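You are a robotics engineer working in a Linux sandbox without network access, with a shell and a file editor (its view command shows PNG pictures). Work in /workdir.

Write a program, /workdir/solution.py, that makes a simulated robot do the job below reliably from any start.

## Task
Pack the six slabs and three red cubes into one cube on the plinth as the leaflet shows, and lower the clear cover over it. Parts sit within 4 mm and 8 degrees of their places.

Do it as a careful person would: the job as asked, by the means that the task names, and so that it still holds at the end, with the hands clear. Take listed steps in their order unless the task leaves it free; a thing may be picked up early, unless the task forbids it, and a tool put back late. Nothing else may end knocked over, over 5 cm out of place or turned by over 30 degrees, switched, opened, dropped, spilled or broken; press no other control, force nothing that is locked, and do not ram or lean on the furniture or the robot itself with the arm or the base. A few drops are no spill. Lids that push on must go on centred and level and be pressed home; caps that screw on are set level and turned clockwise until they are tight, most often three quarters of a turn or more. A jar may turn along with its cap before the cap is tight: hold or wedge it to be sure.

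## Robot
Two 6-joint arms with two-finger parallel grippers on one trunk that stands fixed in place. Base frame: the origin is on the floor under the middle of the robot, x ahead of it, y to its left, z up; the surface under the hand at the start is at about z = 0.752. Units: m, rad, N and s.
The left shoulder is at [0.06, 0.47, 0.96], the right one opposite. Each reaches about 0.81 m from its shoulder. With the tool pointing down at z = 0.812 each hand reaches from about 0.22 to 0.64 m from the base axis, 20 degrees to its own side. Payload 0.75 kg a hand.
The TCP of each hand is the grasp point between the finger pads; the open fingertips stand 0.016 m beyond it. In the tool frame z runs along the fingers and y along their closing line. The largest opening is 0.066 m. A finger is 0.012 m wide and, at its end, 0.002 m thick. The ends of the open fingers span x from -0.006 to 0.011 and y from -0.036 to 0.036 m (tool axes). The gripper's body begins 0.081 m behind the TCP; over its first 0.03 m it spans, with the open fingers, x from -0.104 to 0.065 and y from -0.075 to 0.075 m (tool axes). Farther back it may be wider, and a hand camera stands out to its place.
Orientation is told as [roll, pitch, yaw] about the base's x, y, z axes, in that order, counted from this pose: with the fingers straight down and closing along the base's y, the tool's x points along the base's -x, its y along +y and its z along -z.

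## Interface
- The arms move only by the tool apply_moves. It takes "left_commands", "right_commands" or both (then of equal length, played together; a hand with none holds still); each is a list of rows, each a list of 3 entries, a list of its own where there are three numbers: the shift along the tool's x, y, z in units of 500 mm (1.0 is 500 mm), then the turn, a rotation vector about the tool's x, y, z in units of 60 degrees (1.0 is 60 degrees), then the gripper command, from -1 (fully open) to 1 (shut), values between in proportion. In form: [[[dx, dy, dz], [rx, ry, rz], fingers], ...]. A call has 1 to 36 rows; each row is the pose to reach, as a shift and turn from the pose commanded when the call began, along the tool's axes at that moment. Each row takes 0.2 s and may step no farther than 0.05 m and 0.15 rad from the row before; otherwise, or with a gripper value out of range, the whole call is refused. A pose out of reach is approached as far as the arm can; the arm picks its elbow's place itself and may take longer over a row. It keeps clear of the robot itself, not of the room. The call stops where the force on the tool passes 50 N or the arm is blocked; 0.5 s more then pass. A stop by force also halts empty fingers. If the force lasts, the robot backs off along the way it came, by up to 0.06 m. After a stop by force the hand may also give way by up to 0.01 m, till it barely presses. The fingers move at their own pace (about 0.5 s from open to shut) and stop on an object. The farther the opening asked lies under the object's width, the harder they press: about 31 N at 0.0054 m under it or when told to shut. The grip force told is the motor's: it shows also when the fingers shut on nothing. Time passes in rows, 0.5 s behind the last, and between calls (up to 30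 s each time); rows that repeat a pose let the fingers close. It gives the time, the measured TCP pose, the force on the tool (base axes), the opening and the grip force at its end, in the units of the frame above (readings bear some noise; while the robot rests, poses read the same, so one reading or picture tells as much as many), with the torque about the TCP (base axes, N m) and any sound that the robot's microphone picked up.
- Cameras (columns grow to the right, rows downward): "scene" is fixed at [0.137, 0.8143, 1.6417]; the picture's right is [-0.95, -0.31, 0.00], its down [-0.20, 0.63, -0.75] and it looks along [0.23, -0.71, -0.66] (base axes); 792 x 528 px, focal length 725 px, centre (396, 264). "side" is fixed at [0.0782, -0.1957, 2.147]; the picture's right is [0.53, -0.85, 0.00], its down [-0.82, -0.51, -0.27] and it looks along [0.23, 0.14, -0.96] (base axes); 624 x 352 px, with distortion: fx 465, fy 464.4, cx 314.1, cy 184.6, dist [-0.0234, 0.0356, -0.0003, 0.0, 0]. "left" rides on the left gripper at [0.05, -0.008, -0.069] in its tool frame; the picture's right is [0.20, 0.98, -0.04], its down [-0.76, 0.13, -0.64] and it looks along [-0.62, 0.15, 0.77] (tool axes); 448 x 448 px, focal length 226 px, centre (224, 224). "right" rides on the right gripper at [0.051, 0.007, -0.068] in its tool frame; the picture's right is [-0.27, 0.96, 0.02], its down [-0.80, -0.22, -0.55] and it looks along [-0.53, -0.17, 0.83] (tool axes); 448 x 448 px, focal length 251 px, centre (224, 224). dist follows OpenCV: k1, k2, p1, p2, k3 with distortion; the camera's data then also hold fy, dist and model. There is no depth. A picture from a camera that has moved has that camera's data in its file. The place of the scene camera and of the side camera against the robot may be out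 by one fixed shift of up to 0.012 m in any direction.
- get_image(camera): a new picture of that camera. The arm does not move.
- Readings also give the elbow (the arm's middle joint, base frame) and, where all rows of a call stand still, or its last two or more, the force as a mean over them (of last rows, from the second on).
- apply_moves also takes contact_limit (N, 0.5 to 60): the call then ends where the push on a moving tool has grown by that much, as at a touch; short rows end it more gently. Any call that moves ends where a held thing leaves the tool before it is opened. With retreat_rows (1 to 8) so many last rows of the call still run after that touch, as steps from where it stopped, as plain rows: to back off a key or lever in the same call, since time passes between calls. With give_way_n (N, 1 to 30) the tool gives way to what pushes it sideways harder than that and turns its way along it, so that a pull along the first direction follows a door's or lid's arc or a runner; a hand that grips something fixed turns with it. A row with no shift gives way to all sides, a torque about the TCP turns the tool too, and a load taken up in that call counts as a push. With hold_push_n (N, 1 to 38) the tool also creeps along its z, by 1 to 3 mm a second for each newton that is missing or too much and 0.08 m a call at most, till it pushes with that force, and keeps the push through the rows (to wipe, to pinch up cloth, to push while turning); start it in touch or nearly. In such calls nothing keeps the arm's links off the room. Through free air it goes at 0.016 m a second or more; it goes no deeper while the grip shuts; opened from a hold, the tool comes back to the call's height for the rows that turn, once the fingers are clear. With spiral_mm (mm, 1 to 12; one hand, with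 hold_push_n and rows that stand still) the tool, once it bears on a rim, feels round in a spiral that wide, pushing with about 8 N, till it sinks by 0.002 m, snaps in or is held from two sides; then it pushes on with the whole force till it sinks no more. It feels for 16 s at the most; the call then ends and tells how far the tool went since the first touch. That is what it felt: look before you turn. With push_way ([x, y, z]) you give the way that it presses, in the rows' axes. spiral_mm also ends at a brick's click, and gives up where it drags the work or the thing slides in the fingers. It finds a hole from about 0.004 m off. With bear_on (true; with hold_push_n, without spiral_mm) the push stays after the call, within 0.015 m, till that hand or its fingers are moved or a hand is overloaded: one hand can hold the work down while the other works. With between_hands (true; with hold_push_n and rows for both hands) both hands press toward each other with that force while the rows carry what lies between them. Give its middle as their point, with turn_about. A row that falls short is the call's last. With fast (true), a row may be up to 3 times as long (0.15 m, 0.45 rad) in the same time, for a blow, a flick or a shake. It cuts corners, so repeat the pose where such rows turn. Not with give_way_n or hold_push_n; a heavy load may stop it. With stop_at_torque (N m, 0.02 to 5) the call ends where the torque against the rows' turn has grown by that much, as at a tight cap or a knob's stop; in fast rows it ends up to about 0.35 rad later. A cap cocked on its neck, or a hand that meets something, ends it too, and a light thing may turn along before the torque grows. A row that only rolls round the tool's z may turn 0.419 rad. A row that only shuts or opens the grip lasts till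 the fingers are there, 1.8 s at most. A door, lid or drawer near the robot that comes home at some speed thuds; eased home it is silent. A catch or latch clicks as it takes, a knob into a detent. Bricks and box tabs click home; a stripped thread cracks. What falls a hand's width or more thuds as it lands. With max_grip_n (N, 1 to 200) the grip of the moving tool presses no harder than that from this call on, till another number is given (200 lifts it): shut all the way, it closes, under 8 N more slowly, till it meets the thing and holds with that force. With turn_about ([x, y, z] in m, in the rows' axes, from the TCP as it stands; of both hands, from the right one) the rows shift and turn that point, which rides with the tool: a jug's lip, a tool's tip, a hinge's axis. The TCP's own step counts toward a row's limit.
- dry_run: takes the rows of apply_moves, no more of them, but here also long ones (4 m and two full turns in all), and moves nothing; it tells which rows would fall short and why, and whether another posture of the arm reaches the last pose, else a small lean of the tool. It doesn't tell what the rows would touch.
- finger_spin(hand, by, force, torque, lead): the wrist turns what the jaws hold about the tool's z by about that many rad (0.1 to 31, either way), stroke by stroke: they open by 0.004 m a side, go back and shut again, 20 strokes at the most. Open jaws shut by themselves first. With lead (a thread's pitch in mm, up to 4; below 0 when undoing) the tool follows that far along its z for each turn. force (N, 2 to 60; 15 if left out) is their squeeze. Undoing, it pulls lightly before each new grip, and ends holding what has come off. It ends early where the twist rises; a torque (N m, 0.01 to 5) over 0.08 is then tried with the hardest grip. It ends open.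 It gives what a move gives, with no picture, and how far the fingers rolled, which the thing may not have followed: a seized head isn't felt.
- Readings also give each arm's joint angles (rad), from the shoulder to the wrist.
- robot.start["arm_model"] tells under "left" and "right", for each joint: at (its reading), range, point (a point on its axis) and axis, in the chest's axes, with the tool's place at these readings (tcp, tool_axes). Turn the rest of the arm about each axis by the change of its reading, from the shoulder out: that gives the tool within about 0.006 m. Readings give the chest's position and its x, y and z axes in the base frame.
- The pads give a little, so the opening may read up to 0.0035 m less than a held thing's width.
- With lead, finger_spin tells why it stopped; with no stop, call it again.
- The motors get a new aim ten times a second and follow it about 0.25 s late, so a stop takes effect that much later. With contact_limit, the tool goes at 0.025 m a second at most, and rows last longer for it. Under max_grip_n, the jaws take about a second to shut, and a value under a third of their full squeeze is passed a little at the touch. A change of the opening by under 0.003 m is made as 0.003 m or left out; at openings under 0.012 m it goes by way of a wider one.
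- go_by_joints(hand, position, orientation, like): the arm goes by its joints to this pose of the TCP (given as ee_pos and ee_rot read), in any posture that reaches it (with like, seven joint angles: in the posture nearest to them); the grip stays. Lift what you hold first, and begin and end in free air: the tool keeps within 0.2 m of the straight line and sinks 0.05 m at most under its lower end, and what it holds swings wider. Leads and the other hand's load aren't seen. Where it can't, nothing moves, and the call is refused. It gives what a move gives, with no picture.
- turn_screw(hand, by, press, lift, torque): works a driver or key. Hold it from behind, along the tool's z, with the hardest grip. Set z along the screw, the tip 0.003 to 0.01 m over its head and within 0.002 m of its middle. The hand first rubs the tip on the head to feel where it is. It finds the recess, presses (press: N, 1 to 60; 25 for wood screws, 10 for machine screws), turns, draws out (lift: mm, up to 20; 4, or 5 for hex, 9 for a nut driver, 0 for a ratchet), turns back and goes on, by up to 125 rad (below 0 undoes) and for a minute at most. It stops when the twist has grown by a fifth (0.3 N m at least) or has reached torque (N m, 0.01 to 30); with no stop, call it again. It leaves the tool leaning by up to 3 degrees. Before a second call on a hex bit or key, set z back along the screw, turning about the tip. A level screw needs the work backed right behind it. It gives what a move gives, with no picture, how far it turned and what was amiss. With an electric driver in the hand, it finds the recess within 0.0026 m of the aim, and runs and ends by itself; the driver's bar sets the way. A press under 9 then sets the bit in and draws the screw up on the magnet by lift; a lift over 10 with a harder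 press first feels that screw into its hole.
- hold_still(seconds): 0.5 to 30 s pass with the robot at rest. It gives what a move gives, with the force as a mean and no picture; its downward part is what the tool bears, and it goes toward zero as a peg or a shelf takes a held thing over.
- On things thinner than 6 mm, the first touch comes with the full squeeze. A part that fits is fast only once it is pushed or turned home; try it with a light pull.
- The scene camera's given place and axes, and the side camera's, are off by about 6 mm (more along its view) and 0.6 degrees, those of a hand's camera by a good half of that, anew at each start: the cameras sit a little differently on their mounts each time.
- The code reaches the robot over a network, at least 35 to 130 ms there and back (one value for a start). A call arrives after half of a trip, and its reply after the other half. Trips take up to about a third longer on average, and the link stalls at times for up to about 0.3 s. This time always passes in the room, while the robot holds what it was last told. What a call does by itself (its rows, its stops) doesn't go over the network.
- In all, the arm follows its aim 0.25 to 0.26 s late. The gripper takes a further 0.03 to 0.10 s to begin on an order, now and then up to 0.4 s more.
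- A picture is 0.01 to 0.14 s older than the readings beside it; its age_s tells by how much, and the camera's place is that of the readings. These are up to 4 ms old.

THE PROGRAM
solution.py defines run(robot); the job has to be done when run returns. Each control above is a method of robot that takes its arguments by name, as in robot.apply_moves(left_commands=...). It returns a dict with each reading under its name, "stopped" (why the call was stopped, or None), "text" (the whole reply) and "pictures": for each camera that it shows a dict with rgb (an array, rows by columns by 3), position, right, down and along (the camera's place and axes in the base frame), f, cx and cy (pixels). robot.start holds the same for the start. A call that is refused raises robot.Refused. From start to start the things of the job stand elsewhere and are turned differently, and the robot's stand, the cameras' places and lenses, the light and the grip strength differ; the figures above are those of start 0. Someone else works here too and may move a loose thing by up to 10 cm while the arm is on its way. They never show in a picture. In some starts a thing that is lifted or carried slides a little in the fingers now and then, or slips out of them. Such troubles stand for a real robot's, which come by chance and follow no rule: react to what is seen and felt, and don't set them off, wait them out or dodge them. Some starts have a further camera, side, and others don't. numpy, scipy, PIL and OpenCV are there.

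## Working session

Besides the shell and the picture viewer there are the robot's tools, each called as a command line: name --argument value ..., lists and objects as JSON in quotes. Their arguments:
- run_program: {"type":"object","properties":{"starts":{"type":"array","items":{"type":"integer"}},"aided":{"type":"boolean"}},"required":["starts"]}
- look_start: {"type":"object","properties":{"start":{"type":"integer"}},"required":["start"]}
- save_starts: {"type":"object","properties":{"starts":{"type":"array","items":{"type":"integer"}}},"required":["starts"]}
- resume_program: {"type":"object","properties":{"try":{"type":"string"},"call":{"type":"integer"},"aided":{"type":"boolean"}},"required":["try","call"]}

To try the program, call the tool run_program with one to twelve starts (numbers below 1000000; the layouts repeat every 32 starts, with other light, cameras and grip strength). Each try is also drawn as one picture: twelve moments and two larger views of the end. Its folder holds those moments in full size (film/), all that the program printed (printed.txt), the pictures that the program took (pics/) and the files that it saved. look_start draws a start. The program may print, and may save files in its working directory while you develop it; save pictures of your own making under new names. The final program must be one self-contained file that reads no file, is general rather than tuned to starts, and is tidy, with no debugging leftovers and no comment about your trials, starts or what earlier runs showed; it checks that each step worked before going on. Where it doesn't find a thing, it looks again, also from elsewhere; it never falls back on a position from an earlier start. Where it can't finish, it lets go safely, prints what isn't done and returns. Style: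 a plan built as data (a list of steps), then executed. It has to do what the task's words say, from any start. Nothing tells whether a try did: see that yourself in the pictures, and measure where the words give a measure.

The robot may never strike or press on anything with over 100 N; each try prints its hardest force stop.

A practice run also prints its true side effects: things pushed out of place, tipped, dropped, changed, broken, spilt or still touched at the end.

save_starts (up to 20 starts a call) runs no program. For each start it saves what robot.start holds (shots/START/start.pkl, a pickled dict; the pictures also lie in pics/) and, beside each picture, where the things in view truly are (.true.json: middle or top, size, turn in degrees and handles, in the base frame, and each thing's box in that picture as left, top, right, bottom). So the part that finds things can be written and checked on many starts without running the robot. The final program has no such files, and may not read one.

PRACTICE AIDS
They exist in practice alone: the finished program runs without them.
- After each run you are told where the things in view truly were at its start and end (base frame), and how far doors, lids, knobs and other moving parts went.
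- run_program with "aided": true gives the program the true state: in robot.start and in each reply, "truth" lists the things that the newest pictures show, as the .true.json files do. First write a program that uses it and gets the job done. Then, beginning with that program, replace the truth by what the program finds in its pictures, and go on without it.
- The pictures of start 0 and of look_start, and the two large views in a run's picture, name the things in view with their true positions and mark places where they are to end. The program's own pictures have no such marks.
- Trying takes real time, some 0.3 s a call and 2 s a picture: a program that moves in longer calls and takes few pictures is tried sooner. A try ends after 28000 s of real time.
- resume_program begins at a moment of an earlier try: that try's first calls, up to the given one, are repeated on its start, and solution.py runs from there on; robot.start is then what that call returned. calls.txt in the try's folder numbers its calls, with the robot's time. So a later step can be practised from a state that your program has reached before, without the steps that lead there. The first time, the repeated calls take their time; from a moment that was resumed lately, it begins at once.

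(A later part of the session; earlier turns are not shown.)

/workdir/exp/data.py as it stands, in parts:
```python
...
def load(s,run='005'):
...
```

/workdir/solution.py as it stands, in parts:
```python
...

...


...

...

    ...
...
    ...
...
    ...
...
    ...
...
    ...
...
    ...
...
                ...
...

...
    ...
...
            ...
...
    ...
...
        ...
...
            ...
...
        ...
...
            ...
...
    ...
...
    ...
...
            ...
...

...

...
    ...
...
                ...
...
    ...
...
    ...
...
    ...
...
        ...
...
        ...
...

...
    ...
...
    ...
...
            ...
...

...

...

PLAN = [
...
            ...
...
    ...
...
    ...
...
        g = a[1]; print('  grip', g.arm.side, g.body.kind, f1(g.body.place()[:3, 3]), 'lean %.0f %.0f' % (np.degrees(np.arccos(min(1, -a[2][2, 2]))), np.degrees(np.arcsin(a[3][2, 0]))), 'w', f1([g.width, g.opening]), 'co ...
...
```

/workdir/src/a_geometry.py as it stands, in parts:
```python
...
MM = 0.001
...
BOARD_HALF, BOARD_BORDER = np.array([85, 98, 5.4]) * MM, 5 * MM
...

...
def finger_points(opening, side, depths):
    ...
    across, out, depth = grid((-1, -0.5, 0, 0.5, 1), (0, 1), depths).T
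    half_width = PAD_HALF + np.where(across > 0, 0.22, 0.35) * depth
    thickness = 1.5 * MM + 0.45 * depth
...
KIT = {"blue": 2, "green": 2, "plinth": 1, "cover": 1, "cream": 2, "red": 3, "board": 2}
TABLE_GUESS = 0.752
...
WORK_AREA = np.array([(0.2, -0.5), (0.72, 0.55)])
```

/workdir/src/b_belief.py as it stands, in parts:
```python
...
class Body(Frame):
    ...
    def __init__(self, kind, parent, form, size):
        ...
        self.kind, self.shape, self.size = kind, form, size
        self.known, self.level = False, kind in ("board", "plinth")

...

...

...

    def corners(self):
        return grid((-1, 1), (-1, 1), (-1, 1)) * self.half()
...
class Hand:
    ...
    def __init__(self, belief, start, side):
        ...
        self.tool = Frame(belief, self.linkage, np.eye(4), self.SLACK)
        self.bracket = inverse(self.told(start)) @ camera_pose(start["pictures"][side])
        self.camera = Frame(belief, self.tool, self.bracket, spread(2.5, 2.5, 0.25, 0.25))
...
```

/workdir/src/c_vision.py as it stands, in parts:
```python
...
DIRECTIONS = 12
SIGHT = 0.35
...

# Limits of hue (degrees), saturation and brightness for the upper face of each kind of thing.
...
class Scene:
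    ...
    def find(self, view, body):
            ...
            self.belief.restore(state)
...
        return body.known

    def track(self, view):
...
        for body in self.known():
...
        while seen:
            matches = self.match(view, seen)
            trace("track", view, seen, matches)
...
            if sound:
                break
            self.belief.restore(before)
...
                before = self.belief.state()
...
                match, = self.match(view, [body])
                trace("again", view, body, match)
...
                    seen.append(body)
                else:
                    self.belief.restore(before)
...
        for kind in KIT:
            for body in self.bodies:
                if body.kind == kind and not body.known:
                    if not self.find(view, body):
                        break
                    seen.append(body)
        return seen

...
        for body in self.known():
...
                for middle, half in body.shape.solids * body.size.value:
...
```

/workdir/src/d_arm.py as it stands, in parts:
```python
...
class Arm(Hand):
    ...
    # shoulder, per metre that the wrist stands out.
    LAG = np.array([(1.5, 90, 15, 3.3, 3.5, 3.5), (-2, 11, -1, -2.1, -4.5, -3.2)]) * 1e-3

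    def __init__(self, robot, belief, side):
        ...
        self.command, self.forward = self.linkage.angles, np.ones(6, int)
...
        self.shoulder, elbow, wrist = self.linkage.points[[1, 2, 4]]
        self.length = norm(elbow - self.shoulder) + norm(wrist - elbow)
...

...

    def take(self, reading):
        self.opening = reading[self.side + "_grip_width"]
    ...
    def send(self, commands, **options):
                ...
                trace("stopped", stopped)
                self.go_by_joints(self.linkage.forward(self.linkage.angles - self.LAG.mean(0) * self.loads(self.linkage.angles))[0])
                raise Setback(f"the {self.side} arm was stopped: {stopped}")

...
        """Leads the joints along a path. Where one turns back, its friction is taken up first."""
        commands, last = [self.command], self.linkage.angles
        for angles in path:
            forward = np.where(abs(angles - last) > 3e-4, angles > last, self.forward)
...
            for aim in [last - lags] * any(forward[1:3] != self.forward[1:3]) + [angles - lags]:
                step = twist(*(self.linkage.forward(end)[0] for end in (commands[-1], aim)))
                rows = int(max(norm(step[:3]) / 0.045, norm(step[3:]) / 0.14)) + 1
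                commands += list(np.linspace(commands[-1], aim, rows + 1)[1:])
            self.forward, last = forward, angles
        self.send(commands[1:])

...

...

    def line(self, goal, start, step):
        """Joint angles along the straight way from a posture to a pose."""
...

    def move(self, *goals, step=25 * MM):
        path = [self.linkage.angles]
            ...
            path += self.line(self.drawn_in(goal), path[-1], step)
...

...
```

View /workdir/tmp/a.png

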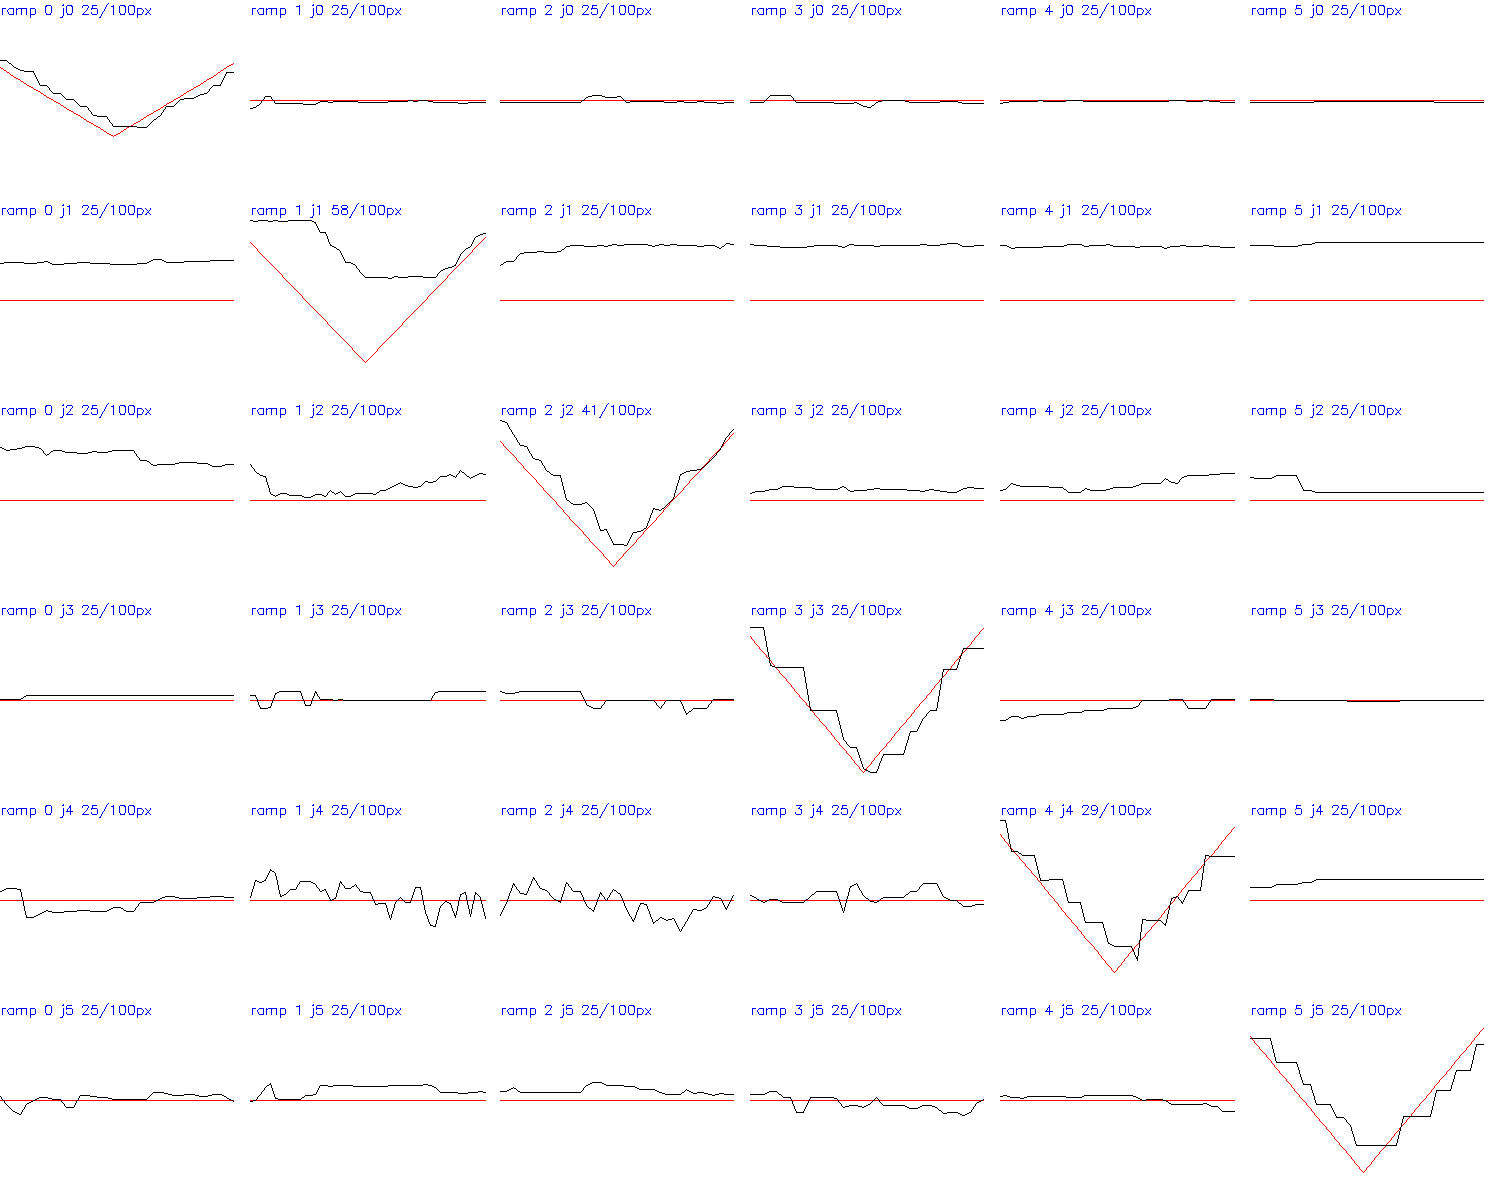

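```bash
cd /workdir && python3 - <<'E'
s=open('src/a_geometry.py').read()
s=s.replace("half_width = 6 * MM + np.where","half_width = PAD_HALF + np.where")
s=s.replace("FINGERTIP, PAD_MIDDLE, WIDEST = 15.5 * MM, 3.5 * MM, 66 * MM","FINGERTIP, PAD_MIDDLE, PAD_HALF, WIDEST = 15.5 * MM, 3.7 * MM, 5 * MM, 66 * MM")
open('src/a_geometry.py','w').write(s)

s=open('src/d_arm.py').read()
s=s.replace("[(2.5, 90, 12, 4, 4, 4), (-2.5, 7, 2, -4, -4, -4)]","[(1.5, 90, 15, 3.3, 3.5, 3.5), (-2, 11, -1, -2.1, -4.5, -3.2)]")
s=s.replace("self.lags, self.grip = self.LAG.copy(), -1.0","self.grip = -1.0").replace("self.lags","self.LAG")
i=s.index("    def run(self"); j=s.index("    def line(")
s=s[:i]+'''    def run(self, path):
        """Leads the joints along a path. Where one turns back, its friction is taken up first."""
        commands, last = [self.command], self.linkage.angles
        for angles in path:
            forward = np.where(abs(angles - last) > 3e-4, angles > last, self.forward)
            lags = self.LAG[forward, range(6)] * self.loads(angles)
            for aim in [last - lags] * any(forward[1:3] != self.forward[1:3]) + [angles - lags]:
                step = twist(*(self.linkage.forward(end)[0] for end in (commands[-1], aim)))
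                rows = int(max(norm(step[:3]) / 0.045, norm(step[3:]) / 0.14)) + 1
                commands += list(np.linspace(commands[-1], aim, rows + 1)[1:])
            self.forward, last = forward, angles
        self.send(commands[1:])

    def trim(self, point, shift):
        """Shifts a point of the tool a little sideways, by the joints that have the least friction."""
        screws = self.linkage.forward(self.linkage.angles)[1]
        ease = np.array([0.7, 0, 0, 0.5, 1, 0])
        slopes = (screws[:3] + np.cross(screws[3:].T, point).T)[:2] * ease
        turns = ease * (np.linalg.pinv(slopes) @ shift[:2])
        forward = np.where(abs(turns) > 8e-4, turns > 0, self.forward)
        play = self.LAG[self.forward, range(6)] - self.LAG[forward, range(6)]
        self.forward = forward
        self.send([self.command + 0.8 * (turns + play)])

    def sink(self, depth):
        """Lets the shoulder down, so that the hand comes to bear lightly on what is under it."""
        turn = np.eye(6)[1] * depth / self.loads(self.linkage.angles)[1]
        self.send([self.command + turn / 2, self.command + turn])

'''+s[j:]
s=s.replace("step=25 * MM, free=True)","step=25 * MM)").replace("self.run(path[1:], free)","self.run(path[1:])")
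s=s.replace('''    def take(self, reading):''','''    def hull(self, opening):
        """Points on the fingers, the gripper's body and the camera, in the tool's frame."""
        depths = np.r_[0:24:3, 24:96:8] * MM
        body = grid(np.linspace(-104, 65, 12), np.linspace(-75, 75, 11), (-81,)) * MM
        camera = carry(self.bracket, grid((-20, 0, 20), (-20, 0, 20), (-20, 2)) * MM)
        return np.vstack([finger_points(opening, -1, depths), finger_points(opening, 1, depths), body, camera])

    def take(self, reading):''')
open('src/d_arm.py','w').write(s)

s=open('src/c_vision.py').read()
i=s.index("    def track(")
s=s[:i]+'''    def track(self, view):
        """Follows all known bodies in a view, looks for the others, and returns those seen."""
        for body in self.known():
            body.loosen(SLIP if body.parent is view.hand.tool else body.wander(0.1))
        before, seen = self.belief.state(), self.known()
        while seen:
            matches = self.match(view, seen)
            trace("track", view, seen, matches)
            sound = all(match.found > 0.55 or not match.share for match in matches)
            seen = [body for body, match in zip(seen, matches) if match.found > 0.55]
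            if sound:
                break
            self.belief.restore(before)
        for body in sorted(self.known(), key=lambda body: body.kind != "plinth"):
            share = self.sample(view, [body])[1][0]
            if body not in seen and share > 0.3 and norm(body.place()[:3, 3] - view.eye()) < SIGHT:
                before = self.belief.state()
                body.loosen(body.wander(4))
                match, = self.match(view, [body])
                trace("again", view, body, match)
                if match.found > 0.72 and match.edges >= 3:
                    seen.append(body)
                else:
                    self.belief.restore(before)
                    body.known = share < 0.6 or body.parent is view.hand.tool
        for kind in KIT:
            for body in self.bodies:
                if body.kind == kind and not body.known:
                    if not self.find(view, body):
                        break
                    seen.append(body)
        return seen

    def clearance(self, points, ignore=()):
        """How far points are from the nearest known body; the least over the last axis."""
        least = box_distance(points - ROBOT_PLATE[0], ROBOT_PLATE[1])
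        for body in self.known():
            if body not in ignore:
                local = carry(inverse(body.place()), points)
                for middle, half in body.shape.solids * body.size.value:
                    least = np.minimum(least, box_distance(local - middle, half))
                if body.kind == "cover":
                    least = np.minimum(least, box_distance(local, body.half()))
        return least.min(-1)


'''
s=s.replace("SIGHT = 0.35\n","SIGHT = 0.35\nSLIP = np.diag([0.7 * MM, 0.1 * MM, 0.7 * MM, 0.2 * DEG, 1.2 * DEG, 0.2 * DEG]) ** 2\n")
s=s.replace("body.known, body.doubts = True, 0","body.known = True")
open('src/c_vision.py','w').write(s)

s=open('src/b_belief.py').read()
s=s.replace("self.known, self.doubts = False, 0","self.known, self.level = False, kind in (\"board\", \"plinth\")")
s=s.replace('''    def corners(self):''','''    def wander(self, amount):
        """The covariance of a move by about so many mm and degrees."""
        return amount ** 2 * (spread(1, 0.02, 0.02, 0.8) if self.level else spread(1, 0.7, 1, 1.5))

    def corners(self):''')
open('src/b_belief.py','w').write(s)
s=open('src/a_geometry.py').read()
s=s.replace("TABLE_GUESS = 0.752\n","TABLE_GUESS = 0.752\nROBOT_PLATE = np.array([(0, 0, 0.7), (0.17, 0.7, 0.136)])\n")
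open('src/a_geometry.py','w').write(s)
E
cat > src/e_job.py <<'E'
# ---------------------------------------------------------------------------------- handling

# "hold" is the tool's pose in the body's frame, "seat" the body's pose where it is to go.
Grip = namedtuple("Grip", "arm body hold width opening seat")
CUBE_TURNS = Rotation.create_group("O").as_matrix().round()
LEANS = np.array([0, 10, -10, 18, -18, 25, -25, 32, -32, 38, -38, 45, -45]) * DEG


def resting(body):
    """A body's pose, set level if it nearly is."""
    place = body.place()
    tilt = np.cross(place[:3, 2], Z)
    return moved(place, turn=tilt) if norm(tilt) < 5 * DEG else place


def holds(body, depth):
    """Ways to take a body from above: the tool's pose in its frame and the width between the pads."""
    half, scale = body.half(), body.size.value[0]
    for yaw in np.arange(0, 360, 15 if body.kind == "cover" else 90) * DEG:
        across = rotation(yaw * Z)[:, 1]
        if body.kind == "cover":
            spots, width = [body.shape.solids[0].sum(0) * Z * scale], 2 * KNOB_RADIUS * scale
        elif body.kind == "plinth":
            width = (PLINTH_HALF - RECESS_HALF) * scale
            spots = [half * Z + sign * across * (half[0] - width / 2) for sign in (-1, 1)]
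        else:
            spots, width = [half * Z], 2 * abs(across) @ half
        for spot, lean in itertools.product(spots, LEANS):
            axes = rotation(yaw * Z) @ rotation(lean * Y) @ FINGERS_DOWN
            rise = PAD_HALF * (np.cos(lean) + abs(np.sin(lean))) - depth
            yield pose(spot + rise * Z - axes @ (PAD_MIDDLE, 0, FINGERTIP - PAD_HALF), axes), width


class Worker:
    """Looks at things, takes them and sets them down."""

    def __init__(self, robot):
        self.robot, self.belief = robot, Belief()
        self.arms = [Arm(robot, self.belief, side) for side in ("left", "right")]
        self.scene = Scene(self.belief)
        self.table = self.scene.table
        self.arm = self.held = self.view = None
        self.failed = []

    def floor(self):
        return self.table.place()[2, 3]

    def look(self):
        """Takes a picture with the working hand and returns the bodies seen in it."""
        picture = self.robot.get_image(camera=self.arm.side)["pictures"][self.arm.side]
        self.arm.follow(camera_pose(picture) @ inverse(self.arm.bracket))
        trace("picture", self, picture)
        self.view = View(picture, self.arm)
        seen = self.scene.track(self.view)
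        trace("looked", self, seen)
        return seen

    def use(self, arm):
        """Changes the working hand; the other one waits at its side."""
        if self.arm not in (None, arm):
            self.travel(self.arm.rest)
        self.arm = arm

    def travel(self, goal):
        """Goes up, across at a height that clears everything, and down to a pose."""
        arm, start = self.arm, self.arm.tool.place()
        hull = arm.hull(arm.opening)
        if self.held:
            hull = np.vstack([hull, carry(self.held.value, grid(*[np.linspace(-1, 1, 5)] * 3) * self.held.half())])
        bottoms = [carry(end, hull)[:, 2].min() for end in (start, goal)]
        for height in self.floor() + np.arange(65, 200, 10) * MM:
            up, over = (arm.drawn_in(moved(end, max(0, height - bottom) * Z)) for end, bottom in zip((start, goal), bottoms))
            way = [arm.linkage.forward(angles + arm.linkage.value)[0] for angles in arm.line(over, arm.solve(up), 15 * MM)]
            if self.scene.clearance(np.vstack([carry(tool, hull) for tool in way]), [self.held]) > 14 * MM:
                break
        arm.move(up, over, goal)

    def look_at(self, point, distance, heading):
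        """Looks at a point from above, over the fingers. "heading" counts from the arm's own direction."""
        arm = self.arm
        outward = unit((point - arm.shoulder) * (X + Y))
        sight = carry(arm.bracket, unit(np.array([0, -0.5, 1])) * distance)
        for lean in np.arange(0, 55, 6) * DEG:
            axes = (rotation(np.cross(outward, Z) * lean)
                    @ rotation((np.arctan2(outward[1], outward[0]) + heading * arm.sign) * Z) @ FINGERS_DOWN)
            goal = pose(point - axes @ sight, axes)
            if arm.reaches(goal) and self.scene.clearance(carry(goal, arm.hull(WIDEST))) > 12 * MM:
                self.travel(goal)
                if arm.grip > -1:
                    arm.set_opening(WIDEST)
                return self.look()
        return []

    def nearer_arm(self, point):
        return min(self.arms, key=lambda arm: norm(point - arm.shoulder) - 0.12 * (arm is self.arm))

    def inspect(self, body, distance=0.17, times=2):
        """Looks at a body from different sides till it was seen so many times; tells if it was."""
        middle = body.place()[:3, 3]
        self.use(self.nearer_arm(middle))
        facing, outward = -self.arm.tool.place()[:3, 0], middle - self.arm.shoulder
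        heading = np.clip(np.arctan2(np.cross(outward, facing)[2], outward[:2] @ facing[:2]) * self.arm.sign, -2.4, 2.4)
        for turn in np.array([0, 70, 140, 210]) * DEG:
            times -= body in self.look_at(middle, distance, heading - np.copysign(turn, heading))
            if not times:
                return True
        return False

    def search(self, kind, count, near=None):
        """Looks over the table, beginning near a point, till so many things of a kind are known."""
        spots = grid((0.3, 0.43, 0.55), np.linspace(-0.32, 0.32, 5), (self.floor(),))
        near = self.arm.tool.place()[:3, 3] if near is None else near
        spots = [near * (X + Y) + self.floor() * Z] + sorted(spots, key=lambda spot: norm(spot - near))
        for headings in ((40, -50), (110, 0)):
            for spot, heading in itertools.product(spots, headings):
                if len(self.scene.known(kind)) >= count:
                    return
                self.scene.thorough = True
                self.use(self.nearer_arm(spot))
                self.look_at(spot, 0.27, heading * DEG)
        raise Setback(f"a {kind} thing is not to be found")

    def choose(self, bodies, seats, parent, depth, drop=0):
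        """The best grip that takes one of the bodies to one of its seats in a parent frame, or None."""
        options, clearance = [], self.scene.clearance
        for arm, body in itertools.product(self.arms, bodies):
            for hold, width in holds(body, depth):
                tool = resting(body) @ hold
                if arm.stretch(tool) > 0.98:
                    continue
                for gap in (7 * MM, 4.5 * MM):
                    hull = carry(tool, arm.hull(width + 2 * gap))
                    room = clearance(np.vstack([hull - back * tool[:3, 2] for back in (0, 0.015, 0.03, 0.06)]), [body])
                    if room > 3 * MM:
                        break
                room = min(room, hull[:, 2].min() - self.floor())
                if room < 0.8 * MM:
                    continue
                cost = (4 * MM / min(room, 6 * MM) + (gap < 5 * MM) + 15 * max(0, arm.stretch(tool) - 0.94)
                        + 3 * (1 + tool[2, 2]) + 0.3 * (arm is not self.arm)
                        + 2 * sum(norm(twist(tool, other) * (60, 60, 60, 3, 3, 3)) < 1 for other in self.failed))
                for seat, price in seats(body):
                    end = parent.place() @ moved(seat, drop * Z) @ hold
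                    if arm.stretch(end) < 0.97 and end[2, 2] < -0.6:
                        options.append((cost + price + 6 * (1 + end[2, 2]) + 15 * max(0, arm.stretch(end) - 0.94),
                                        Grip(arm, body, hold, width, width + 2 * gap, seat), tool, end))
        for _, grip, tool, end in sorted(options, key=lambda option: option[0]):
            hull = carry(end, grip.arm.hull(grip.width + 6 * MM))
            if (min(clearance(hull, [grip.body]), hull[:, 2].min() - self.floor() - 4 * MM) > 0.3 * MM
                    and grip.arm.reaches(tool) and grip.arm.reaches(end)):
                trace("grip", self, grip, tool, end, _)
                return grip
        return None

    def steer(self, goal, point, tolerance):
        """Looks and trims till a point of the tool is over its place; returns what is left to go."""
        for tries_left in range(4, -1, -1):
            self.look()
            here = carry(self.arm.tool.place(), point)
            miss = carry(goal(), point) - here
            trace("steer", miss, twist(self.arm.tool.place(), goal())[3:])
            if norm(miss[:2]) > 15 * MM:
                raise Setback("the work has moved")
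            if norm(miss[:2]) < tolerance or not tries_left:
                return miss
            if norm(miss[:2]) > 4 * MM:
                self.arm.move(goal(), step=6 * MM)
            else:
                self.arm.trim(here, miss)

    def take(self, grip):
        """Comes down on a body, watching it, and shuts the fingers on it."""
        arm, body, tip = grip.arm, grip.body, FINGERTIP * Z
        planned = resting(body) @ grip.hold

        def goal(back):
            tool = resting(body) @ grip.hold
            if not body.known or norm(twist(planned, tool) * (1, 1, 1, 0.05, 0.05, 0.05)) > 15 * MM:
                raise Setback(f"the {body.kind} thing is no longer where it was")
            return tool @ pose(-back * Z)

        self.use(arm)
        self.failed.append(planned)
        self.travel(goal(60 * MM))
        self.look()
        arm.set_opening(grip.opening)
        arm.move(goal(24 * MM), step=12 * MM)
        self.steer(lambda: goal(24 * MM), tip, 2 * MM)
        arm.move(goal(0), step=8 * MM)
        miss = self.steer(lambda: goal(0), tip, 2 * MM)
        if miss[2] < -5 * MM:
            raise Setback("the fingers landed on something")
        if miss[2] < -1 * MM or body.level:
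            arm.sink(-miss[2] + 3 * MM * body.level)
        arm.set_opening(0)
        trace("gripped", grip, arm.opening)
        if not -6 * MM < arm.opening - grip.width < 3 * MM:
            arm.set_opening(grip.opening)
            raise Setback("the fingers did not get it square")
        self.held, self.width = body, arm.opening
        body.attach(arm.tool)
        body.loosen(spread(1, 0.7, 2, 2))

    def let_go(self, parent, gap=4 * MM):
        """Opens the fingers a little and draws them out."""
        arm, body = self.arm, self.held
        body.attach(parent)
        self.held = None
        arm.set_opening(arm.opening + 3.5 * MM)
        arm.set_opening(self.width + 2 * gap + 2 * MM)
        body.loosen(body.wander(1))
        arm.move(moved(arm.tool.place(), 30 * MM * Z), step=8 * MM)

    def place(self, seat, parent, way):
        """Leads the held body to a seat by offsets (mm) from it; the first ones are watched closely."""
        arm, body = self.arm, self.held

        def goal(offset):
            return parent.place() @ moved(seat, np.array(offset) * MM) @ inverse(body.value)

        self.travel(goal(way[0][0] + 10 * Z))
        self.look()
        for offset, tolerance in way:
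            arm.move(goal(offset), step=7 * MM)
            if parent is not self.table:
                parent.loosen(parent.wander(1))
            foot = carry(body.value, -(abs(seat[2, :3]) @ body.half()) * seat[2, :3])
            miss = self.steer(lambda: goal(offset), foot, tolerance * MM)
            if miss[2] < -4 * MM:
                raise Setback(f"the {body.kind} thing caught on something")

    def set_aside(self, body):
        """Puts a body, the usual way up, on a free spot of the table where it is easy to take."""
        form, scale = FORMS[body.kind][0], body.size.value
        spots = grid((0.27, 0.3, 0.33), np.r_[-0.3:-0.11:0.03, 0.12:0.31:0.03], (form.half[2] * scale[2],))
        rooms = self.scene.clearance(carry(self.table.place(), spots * (X + Y))[:, None] + np.outer((0.005, 0.04), Z), [body])
        prices = (0.08 / np.clip(rooms - norm(form.half[:2]), 1e-3, 0.08)) ** 2 + abs(spots[:, 1])
        best = [np.where(spots[:, 1] * sign > 0, prices, np.inf).argmin() for sign in (-1, 1)]
        seats = [(pose(spots[index], rotation(yaw * Z) @ turn), prices[index])
                 for index in best for yaw in (0, 45 * DEG) for turn in fitting_turns(body, form)]
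        grip = self.choose([body], lambda _: seats, self.table, 13 * MM)
        if not grip:
            return False
        self.take(grip)
        self.place(grip.seat, self.table, [(14 * Z, 5), (0 * Z, 5)])
        self.arm.sink(3 * MM)
        self.let_go(self.table)
        body.upright(form)
        self.inspect(body)
        return True


def fitting_turns(body, form):
    """The quarter turns after which a body fills the same box as an upright one of this shape."""
    turns = [turn for turn in CUBE_TURNS if np.allclose(abs(turn) @ body.shape.half, form.half, atol=MM)]
    return [turn for turn in turns if turn[2, 2] == 1] or turns


# --------------------------------------------------------------------------------------- job

# A part's place is given by its lowest cell and its cells along x, y and z. It comes down "aside"
# (mm) of that place, moves over to "snug" against its neighbours and, once down, slides to "home".
Part = namedtuple("Part", "colour corner cells aside snug home depth drop", defaults=(14, 0))


class Job(Worker):
    def __init__(self, robot):
        super().__init__(robot)
        self.plinth, self.cover = (next(body for body in self.scene.bodies if body.kind == kind) for kind in ("plinth", "cover"))
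        self.origin, self.packed = None, []

    def survey(self):
        for arm in self.arms:
            arm.go_by_joints(arm.rest)
        for arm in self.arms:
            self.use(arm)
            ahead = rotation(-25 * DEG * arm.sign * Z) @ rotation(-35 * DEG * Y) @ FINGERS_DOWN
            arm.move(pose((0.5, 0.11 * arm.sign - 0.04, self.floor() + 0.22), ahead))
            for opening in (0.6 * WIDEST, WIDEST):
                arm.set_opening(opening)
                self.calibrate()
            for x, y, distance, heading in ((0.5, 0.2, 0.33, 30), (0.55, 0.14, 0.27, -40), (0.53, 0.27, 0.27, 80),
                                            (0.41, 0.18, 0.26, 10), (0.45, 0.02, 0.27, 20)):
                self.look_at(np.array([x, y * arm.sign, self.floor()]), distance, heading * DEG)
        for kind, count in KIT.items():
            self.search(kind, count)

    def calibrate(self):
        """Finds how the hand's camera sits from where it sees the fingers."""
        arm = self.arm
        arm.fingers.shape = finger_shape(arm.opening)
        picture = self.robot.get_image(camera=arm.side)["pictures"][arm.side]
        before = self.belief.state()
        match, = self.scene.match(View(picture, arm), [arm.fingers])
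        trace("calibrate", arm, match)
        if match.found < 0.75:
            self.belief.restore(before)

    def slide_route(self, prices):
        """The plinth's best way, by two straight legs, to a place; "prices" rates the places."""
        place, step = self.plinth.place(), 6 * MM
        rim = np.vstack([np.linspace(a, b, 12) for _, a, b in sides(self.plinth.half())]) - 6 * MM * Z
        shifts = grid(np.arange(-45, 46), np.arange(-25, 26), (0,)) * step
        rooms = self.scene.clearance(carry(place, rim) + shifts[:, None], [self.plinth] + self.on_plinth())
        tolls = (np.maximum(10 * MM - rooms, 0) / (5 * MM)).reshape(91, 51) ** 2
        ends = prices(place[:3, 3] + shifts, rooms)
        routes = []
        for index in np.argsort(ends)[:40]:
            bends = shifts[::3]
            ways = np.concatenate([np.linspace(0 * bends, bends, 15), np.linspace(bends, shifts[index], 15)])
            cells = np.int32(np.round(ways / step))
            legs = np.repeat([norm(bends, axis=1), norm(bends - shifts[index], axis=1)], 15, 0) / 15
            costs = (legs * (5 + 30 * tolls[cells[..., 0] + 45, cells[..., 1] + 25])).sum(0) + ends[index]
            routes.append((costs.min(), [bends[costs.argmin()], shifts[index]]))
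        return [moved(place, shift) for shift in min(routes, key=lambda route: route[0])[1]]

    def on_plinth(self):
        inward = inverse(self.plinth.place())
        return [body for body in self.scene.known() if not body.level
                and (abs(inward @ body.place())[:2, 3] < self.plinth.half()[:2] + 8 * MM).all()]

    def draw_plinth(self):
        """Slides the plinth, held by its rim, to where both hands can work on it upright."""
        def prices(spots, rooms):
            reach = np.max([norm((spots - arm.shoulder)[:, :2], axis=1) for arm in self.arms], 0)
            return ((np.maximum(reach - 0.535, 0) / 0.015) ** 2 + (np.maximum(0.315 - spots[:, 0], 0) / 0.03) ** 2
                    + (np.maximum(0.02 - rooms, 0) / 0.01) ** 2)

        self.search("plinth", 1)
        self.inspect(self.plinth, 0.2)
        if self.origin is None:
            self.origin = self.plinth.place()
        route = self.slide_route(prices)
        trace("route", route)
        seat = inverse(self.table.place()) @ route[-1]
        grip = self.choose([self.plinth], lambda _: [(seat, 0)], self.table, RIM_HEIGHT)
        if not grip:
            raise Setback("the plinth's rim is out of reach")
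        self.take(grip)
        self.look()
        self.arm.move(*(place @ inverse(self.plinth.value) for place in route), step=8 * MM)
        self.look()
        self.let_go(self.table)
        self.inspect(self.plinth, 0.2)
        if norm(twist(self.plinth.place(), route[-1])[:2]) > 15 * MM:
            raise Setback("the plinth did not follow")

    def seat(self, part):
        """The pose of a part's place, in the plinth's frame."""
        middle = (np.array(part.corner) + np.array(part.cells) / 2 - (1.5, 1.5, 0)) * CELL
        middle[2] += PLINTH_HEIGHT / 2 - RIM_HEIGHT
        return pose(middle * self.scene.size.value, rotation(90 * DEG * Z * (part.cells[0] < part.cells[1])))

    def misfit(self, body, part):
        """The shift and turn from a part's place to a body, in the plinth's axes."""
        place = inverse(self.plinth.place()) @ body.place()
        misses = [twist(self.seat(part) @ pose(axes=turn), place) for turn in fitting_turns(body, FORMS[body.kind][0])]
        return min(misses, key=norm)

    def pack(self, part):
        form = FORMS[part.colour][0]
        self.search(part.colour, KIT[part.colour])

        def seats(body):
            return [(self.seat(part) @ pose(axes=turn), 0) for turn in fitting_turns(body, form) if turn[2, 2] == 1]

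        spare = [body for body in self.scene.known(part.colour) if body not in self.packed]
        grip = self.choose(spare, seats, self.plinth, part.depth * MM, (part.drop + 1) * MM)
        if not grip:
            if not any(self.set_aside(body) for body in spare):
                raise Setback("no way to take the part")
            return self.pack(part)
        self.take(grip)
        tops = [(inverse(self.plinth.place()) @ body.place())[2, 3] + body.half()[2] for body in self.packed]
        foot = self.seat(part)[2, 3] - grip.body.half()[2]
        clear = max(max(tops + [0]) - foot, 10 * MM) / MM + 6
        way = [(np.r_[part.aside, clear], 1.3), (np.r_[part.aside, part.drop + 9], 2),
               (np.r_[part.snug, part.drop + 7], 1.0), (np.r_[part.snug, part.drop], 3)]
        if part.home != part.snug:
            way.append((np.r_[part.home, part.drop], 3))
        self.place(grip.seat, self.plinth, way)
        self.arm.sink(2.5 * MM)
        self.let_go(self.plinth)
        grip.body.correct(np.r_[-part.drop * MM * Z, 0, 0, 0])
        self.inspect(grip.body)
        trace("packed", self, grip.body, part)
        self.packed.append(grip.body)

    def recover(self):
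        raise RuntimeError


Step = namedtuple("Step", "name action details", defaults=((),))


def packing(*details):
    part = Part(*details)
    return Step(f"pack the {part.colour} part at cell {part.corner}", Job.pack, (part,))


PLAN = [
    Step("find the things of the job", Job.survey),
    Step("draw the plinth into reach", Job.draw_plinth),
    packing("cream", (1, 0, 0), (2, 2, 1), (-4, 4), (-3, 3), (1, -1)),
    packing("red", (0, 0, 0), (1, 1, 1), (-4, 4), (1.5, 3), (0.5, -1), 13),
    packing("red", (1, 1, 1), (1, 1, 1), (-0.5, 0.5), (-0.5, 0.5), (-0.5, 0.5)),
    packing("green", (1, 2, 0), (2, 1, 2), (-3, 5), (-3, -1.5), (1, -0.5), 16),
    packing("blue", (0, 1, 0), (1, 2, 2), (-5, 4), (1.5, -1.5), (1.5, -1.5), 16),
    packing("cream", (0, 1, 2), (2, 2, 1), (0, 0), (0, 0), (0, 0)),
    packing("green", (0, 0, 1), (2, 1, 2), (0, -4), (0, 0), (0, 0), 16),
    packing("blue", (2, 0, 1), (1, 2, 2), (4, -4), (0, 0), (0, 0), 16),
    packing("red", (2, 2, 2), (1, 1, 1), (4, 4), (0.3, 0.3), (0.3, 0.3), 6.5, 6.5),
]


def run(robot):
    job = Job(robot)
    for step in PLAN:
        trace("step", job, step)
        step.action(job, *step.details)
    job.use(None)
E
python3 - <<'E'
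s=open('/workdir/src/d_arm.py').read()
s=s.replace("        self.grip = -1.0\n","        self.grip, self.rest = -1.0, pose((0.3, 0.43 * self.sign, TABLE_GUESS + 0.24), FINGERS_DOWN)\n")
open('/workdir/src/d_arm.py','w').write(s)
s=open('/workdir/src/b_belief.py').read()
s=s.replace('''    def corners(self):''','''    def upright(self, form):
        """Names the axes anew after the body was turned over into this shape."""
        turn = max(fitting_turns(self, form), key=lambda turn: self.place()[2, :3] @ turn[2])
        self.value, self.shape = self.value @ pose(axes=turn.T), form

    def corners(self):''')
open('/workdir/src/b_belief.py','w').write(s)
E
cat > dev/tail.py <<'E'


# ======================= development wrapper (not part of the final program)
import pickle, traceback
np.set_printoptions(suppress=True, linewidth=200, precision=1)
DEV = dict(n=0, calls=0, snaps=[], truth={}, notes=[], job=None, ims=[])
def f1(a, k=1e3): return '[' + ' '.join('%.1f' % v for v in np.ravel(a) * k) + ']'
def snapshot(w):
    it = w.belief.items
    return dict(state=w.belief.state(), parents=[it.index(i.parent) if getattr(i, 'parent', None) else None for i in it], arm=w.arm.side,
                bodies=[(b.known, [f is b.shape for f in FORMS[b.kind]].index(True)) for b in w.scene.bodies], thorough=w.scene.thorough,
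                arms=[(a.linkage.angles, a.opening) for a in w.arms], truth=DEV.get('last'), call=DEV['calls'])
def overlay(scene, view, text):
    im = np.uint8(255 * (view.colours[..., ::-1] / 255) ** .75).copy()
    if scene.known():
        S, _ = scene.sample(view, scene.known())
        if len(S.points):
            m, su, _ = view.measure(S, 2.5)
            for u, ok in zip(view.project(S.points), (su > .5) & (abs(m) < 1.5)):
                cv2.circle(im, tuple(np.int32(u.round()).tolist()), 1, (0, 255, 0) if ok else (255, 0, 255), -1)
    cv2.putText(im, text, (3, 16), 0, .55, (0, 255, 255), 1)
    return im
def true_report(job):
    T = DEV.get('last')
    if not T: return
    pl = [t for t in T if 'plinth' in t['name']]
    if not pl: return
    pl = pl[0]; P = job.plinth.place(); yaw = np.degrees(np.arctan2(P[1, 0], P[0, 0])); yaw += (pl['yaw'] - yaw + 45) % 90 - 45
    k = job.scene.size.value[0]; out = []
    for t in T:
        kind = 'cover' if 'cover' in t['name'] else t['name'].split()[0]
        d = (np.array(t['centre']) - pl['centre']) @ rotation(yaw * DEG * Z)
        if norm(d[:2]) < .06 and kind in ('red', 'green', 'blue', 'cream', 'cover'):
            e = min([d - job.seat(s.details[0])[:3, 3] for s in PLAN if s.details and s.details[0].colour == kind] or [d - .0626 * k * Z], key=norm)
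            out.append('%s%s y%.0f t%d' % (kind[0:2], f1(e), (t['yaw'] - yaw + 45) % 90 - 45, (t['tilt'] + 45) % 90 - 45))
    print('  TRUE', pl['centre'], pl['yaw'], ' '.join(out))
def trace(kind, *a):
    if kind == 'picture':
        DEV['n'] += 1; DEV['notes'] = []; DEV['snaps'].append(dict(snapshot(a[0]), n=DEV['n'], pic={k: v for k, v in a[1].items() if k != 'rgb'}, png=cv2.imencode('.png', a[1]['rgb'])[1]))
    elif kind == 'track': DEV['notes'].append(' '.join('%s%d/%d' % (b.kind[:2], m.share * 10, m.found * 10) for b, m in zip(a[1], a[2]) if m.share))
    elif kind == 'again': DEV['notes'].append('AGAIN %s %.2f/%.2f' % (a[1].kind, a[2].share, a[2].found))
    elif kind == 'find':
        if a[2].found > .75 and a[2].share > .5: DEV['notes'].append('F:%s%d/%d/%d/%d' % (a[1].kind[:3], a[2].share * 10, a[2].found * 100, a[2].edges, a[3] * 10))
    elif kind == 'looked':
        w = a[0]; print('   #%d c%d %s k%d' % (DEV['n'], DEV['calls'], w.arm.side[0], len(w.scene.known())), ' | '.join(dict.fromkeys(DEV['notes'])))
        DEV['snaps'][-1]['jpg'] = cv2.imencode('.jpg', overlay(w.scene, w.view, str(DEV['n'])), [1, 92])[1]
    elif kind == 'steer':
        w = DEV['job']; print('      miss', f1(a[0]), f1(a[1], 1 / DEG), *(('held', f1(w.held.value[:3, 3]), f1(w.held.value[:2, 2], 1 / DEG)) if w.held else ()))
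    elif kind == 'grip':
        g = a[1]; print('  grip', g.arm.side, g.body.kind, f1(g.body.place()[:3, 3]), 'lean %.0f %.0f' % (np.degrees(np.arccos(min(1, -a[2][2, 2]))), np.degrees(np.arcsin(a[3][2, 0]))), 'w', f1([g.width, g.opening]), 'cost %.1f' % a[4])
    elif kind == 'gripped': print('  gripped', f1([a[0].width, a[1]]))
    elif kind == 'calibrate': print('  calibrate', a[0].side, '%.2f' % a[1].found, f1(twist(a[0].bracket, a[0].camera.value)))
    elif kind == 'route': print('  route', f1(DEV['job'].plinth.place()[:2, 3]), *[f1(p[:2, 3]) for p in a[0]])
    elif kind == 'packed':
        m = a[0].misfit(a[1], a[2]); print('  PACKED', a[2].colour, f1(m[:3]), f1(m[3:], 1 / DEG)); true_report(a[0])
    elif kind == 'step':
        DEV['job'] = a[0]; print('STEP', a[1].name, 'call', DEV['calls'], 'k %.3f' % a[0].scene.size.value[0])
    else: print('  ', kind, *a)
class Spy:
    def __init__(self, robot): self.robot = robot
    def __getattr__(self, name):
        f = getattr(self.robot, name)
        if name in ('start', 'Refused'): return f
        def call(**kw):
            DEV['calls'] += 1; r = f(**kw)
            if r.get('truth') and name == 'get_image': DEV['last'] = r['truth']
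            return r
        return call
real_run = run
def run(robot):
    try: real_run(Spy(robot))
    except Exception: print(traceback.format_exc())
    finally:
        st = {k: v for k, v in robot.start.items() if k != 'pictures'}; st['pictures'] = {c: {k: v for k, v in p.items() if k != 'rgb'} for c, p in robot.start['pictures'].items()}
        pickle.dump(dict(start=st, snaps=DEV['snaps']), open('log.pkl', 'wb'))
        LOGF.close(); builtins.print('done', DEV['n'], LAST[-1][:150])
import builtins
LOGF = open('trace.txt', 'w'); LAST = ['']
def print(*a):
    builtins.print(*a, file=LOGF); LAST.append(' '.join(map(str, a)).strip().split('\n')[-1])
E
cat > dev/build.sh <<'E'
cd /workdir; cat src/*.py dev/tail.py > solution.py; python3 -m py_compile solution.py && wc -l src/*.py | tail -1
E
cat > dev/show.py <<'E'
# show.py RUN n1 n2 ... | a-b : overlays from a run
import sys,pickle,cv2
sys.path.insert(0,'/workdir'); from mont import mont
L=pickle.load(open(f'/workdir/runs/{sys.argv[1]}/log.pkl','rb')); S={s['n']:s for s in L['snaps']}; ns=[]
for a in sys.argv[2:]:
    a=a.split('-'); ns+=range(int(a[0]),int(a[-1])+1)
mont([cv2.imdecode(S[n]['jpg'],1)[:350] for n in ns if n in S and 'jpg' in S[n]],min(4,len(ns)),'/workdir/tmp/a.png')
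E
bash dev/build.sh
```

```text
 1306 total
```

run_program --starts '[0]' --aided true

```text
start 0: the program ran to its end; ended at 307 s after 233 calls; force stops 0; side effects: none; picture: runs/007_start0/film.png
truly, at the start (base frame, m): cube puzzle plinth middle [0.483, -0.007, 0.764], turned -95.0 degrees; cream slab middle [0.491, -0.121, 0.773], turned -77.0 degrees; red cube middle [0.435, 0.195, 0.775], turned 65.0 degrees; red cube middle [0.431, 0.13, 0.775], turned -50.0 degrees; green slab middle [0.608, 0.157, 0.787], turned -92.0 degrees; blue slab middle [0.505, 0.229, 0.787], turned 69.0 degrees; cream slab middle [0.424, -0.233, 0.775], turned 77.0 degrees; green slab middle [0.591, 0.075, 0.787], turned 173.0 degrees; blue slab middle [0.434, 0.257, 0.787], turned 52.0 degrees; red cube middle [0.607, 0.213, 0.775], turned 166.0 degrees; clear cover middle [0.519, -0.256, 0.815], turned 85.0 degrees; yellow square middle [0.471, 0.678, 0.757], turned -52.0 degrees; purple small triangle middle [0.475, 0.753, 0.757], turned -12.0 degrees; purple parts board middle [0.485, -0.215, 0.758], turned -92.0 degrees; teal small triangle middle [0.471, 0.603, 0.766], turned -82.0 degrees; blue large triangle middle [0.58, 0.761, 0.757], turned -89.0 degrees
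truly, at the end (base frame, m): cube puzzle plinth middle [0.33, 0.004, 0.764], turned -95.0 degrees; cream slab middle [0.344, 0.016, 0.785], turned -95.0 degrees; red cube middle [0.331, 0.005, 0.809], turned -94.0 degrees; red cube middle [0.353, -0.023, 0.785], turned -5.0 degrees; green slab middle [0.308, 0.019, 0.797], turned -95.0 degrees; blue slab middle [0.505, 0.229, 0.787], turned 69.0 degrees; cream slab middle [0.424, -0.233, 0.775], turned 77.0 degrees; green slab middle [0.591, 0.075, 0.787], turned 173.0 degrees; blue slab middle [0.317, -0.019, 0.797], turned -95.0 degrees; red cube middle [0.607, 0.213, 0.775], turned 166.0 degrees; clear cover middle [0.519, -0.256, 0.815], turned 85.0 degrees; purple parts board middle [0.485, -0.215, 0.758], turned -92.0 degrees; purple parts board middle [0.515, 0.165, 0.758], turned -101.0 degrees; cherry puzzle frame middle [0.555, -0.409, 0.789], turned -8.0 degrees; upper cherry bar middle [0.554, -0.413, 0.777], turned 37.0 degrees; code card middle [0.485, -0.568, 0.753], turned -84.0 degrees
done 88 <run_path>.Setback: no way to take the part
```

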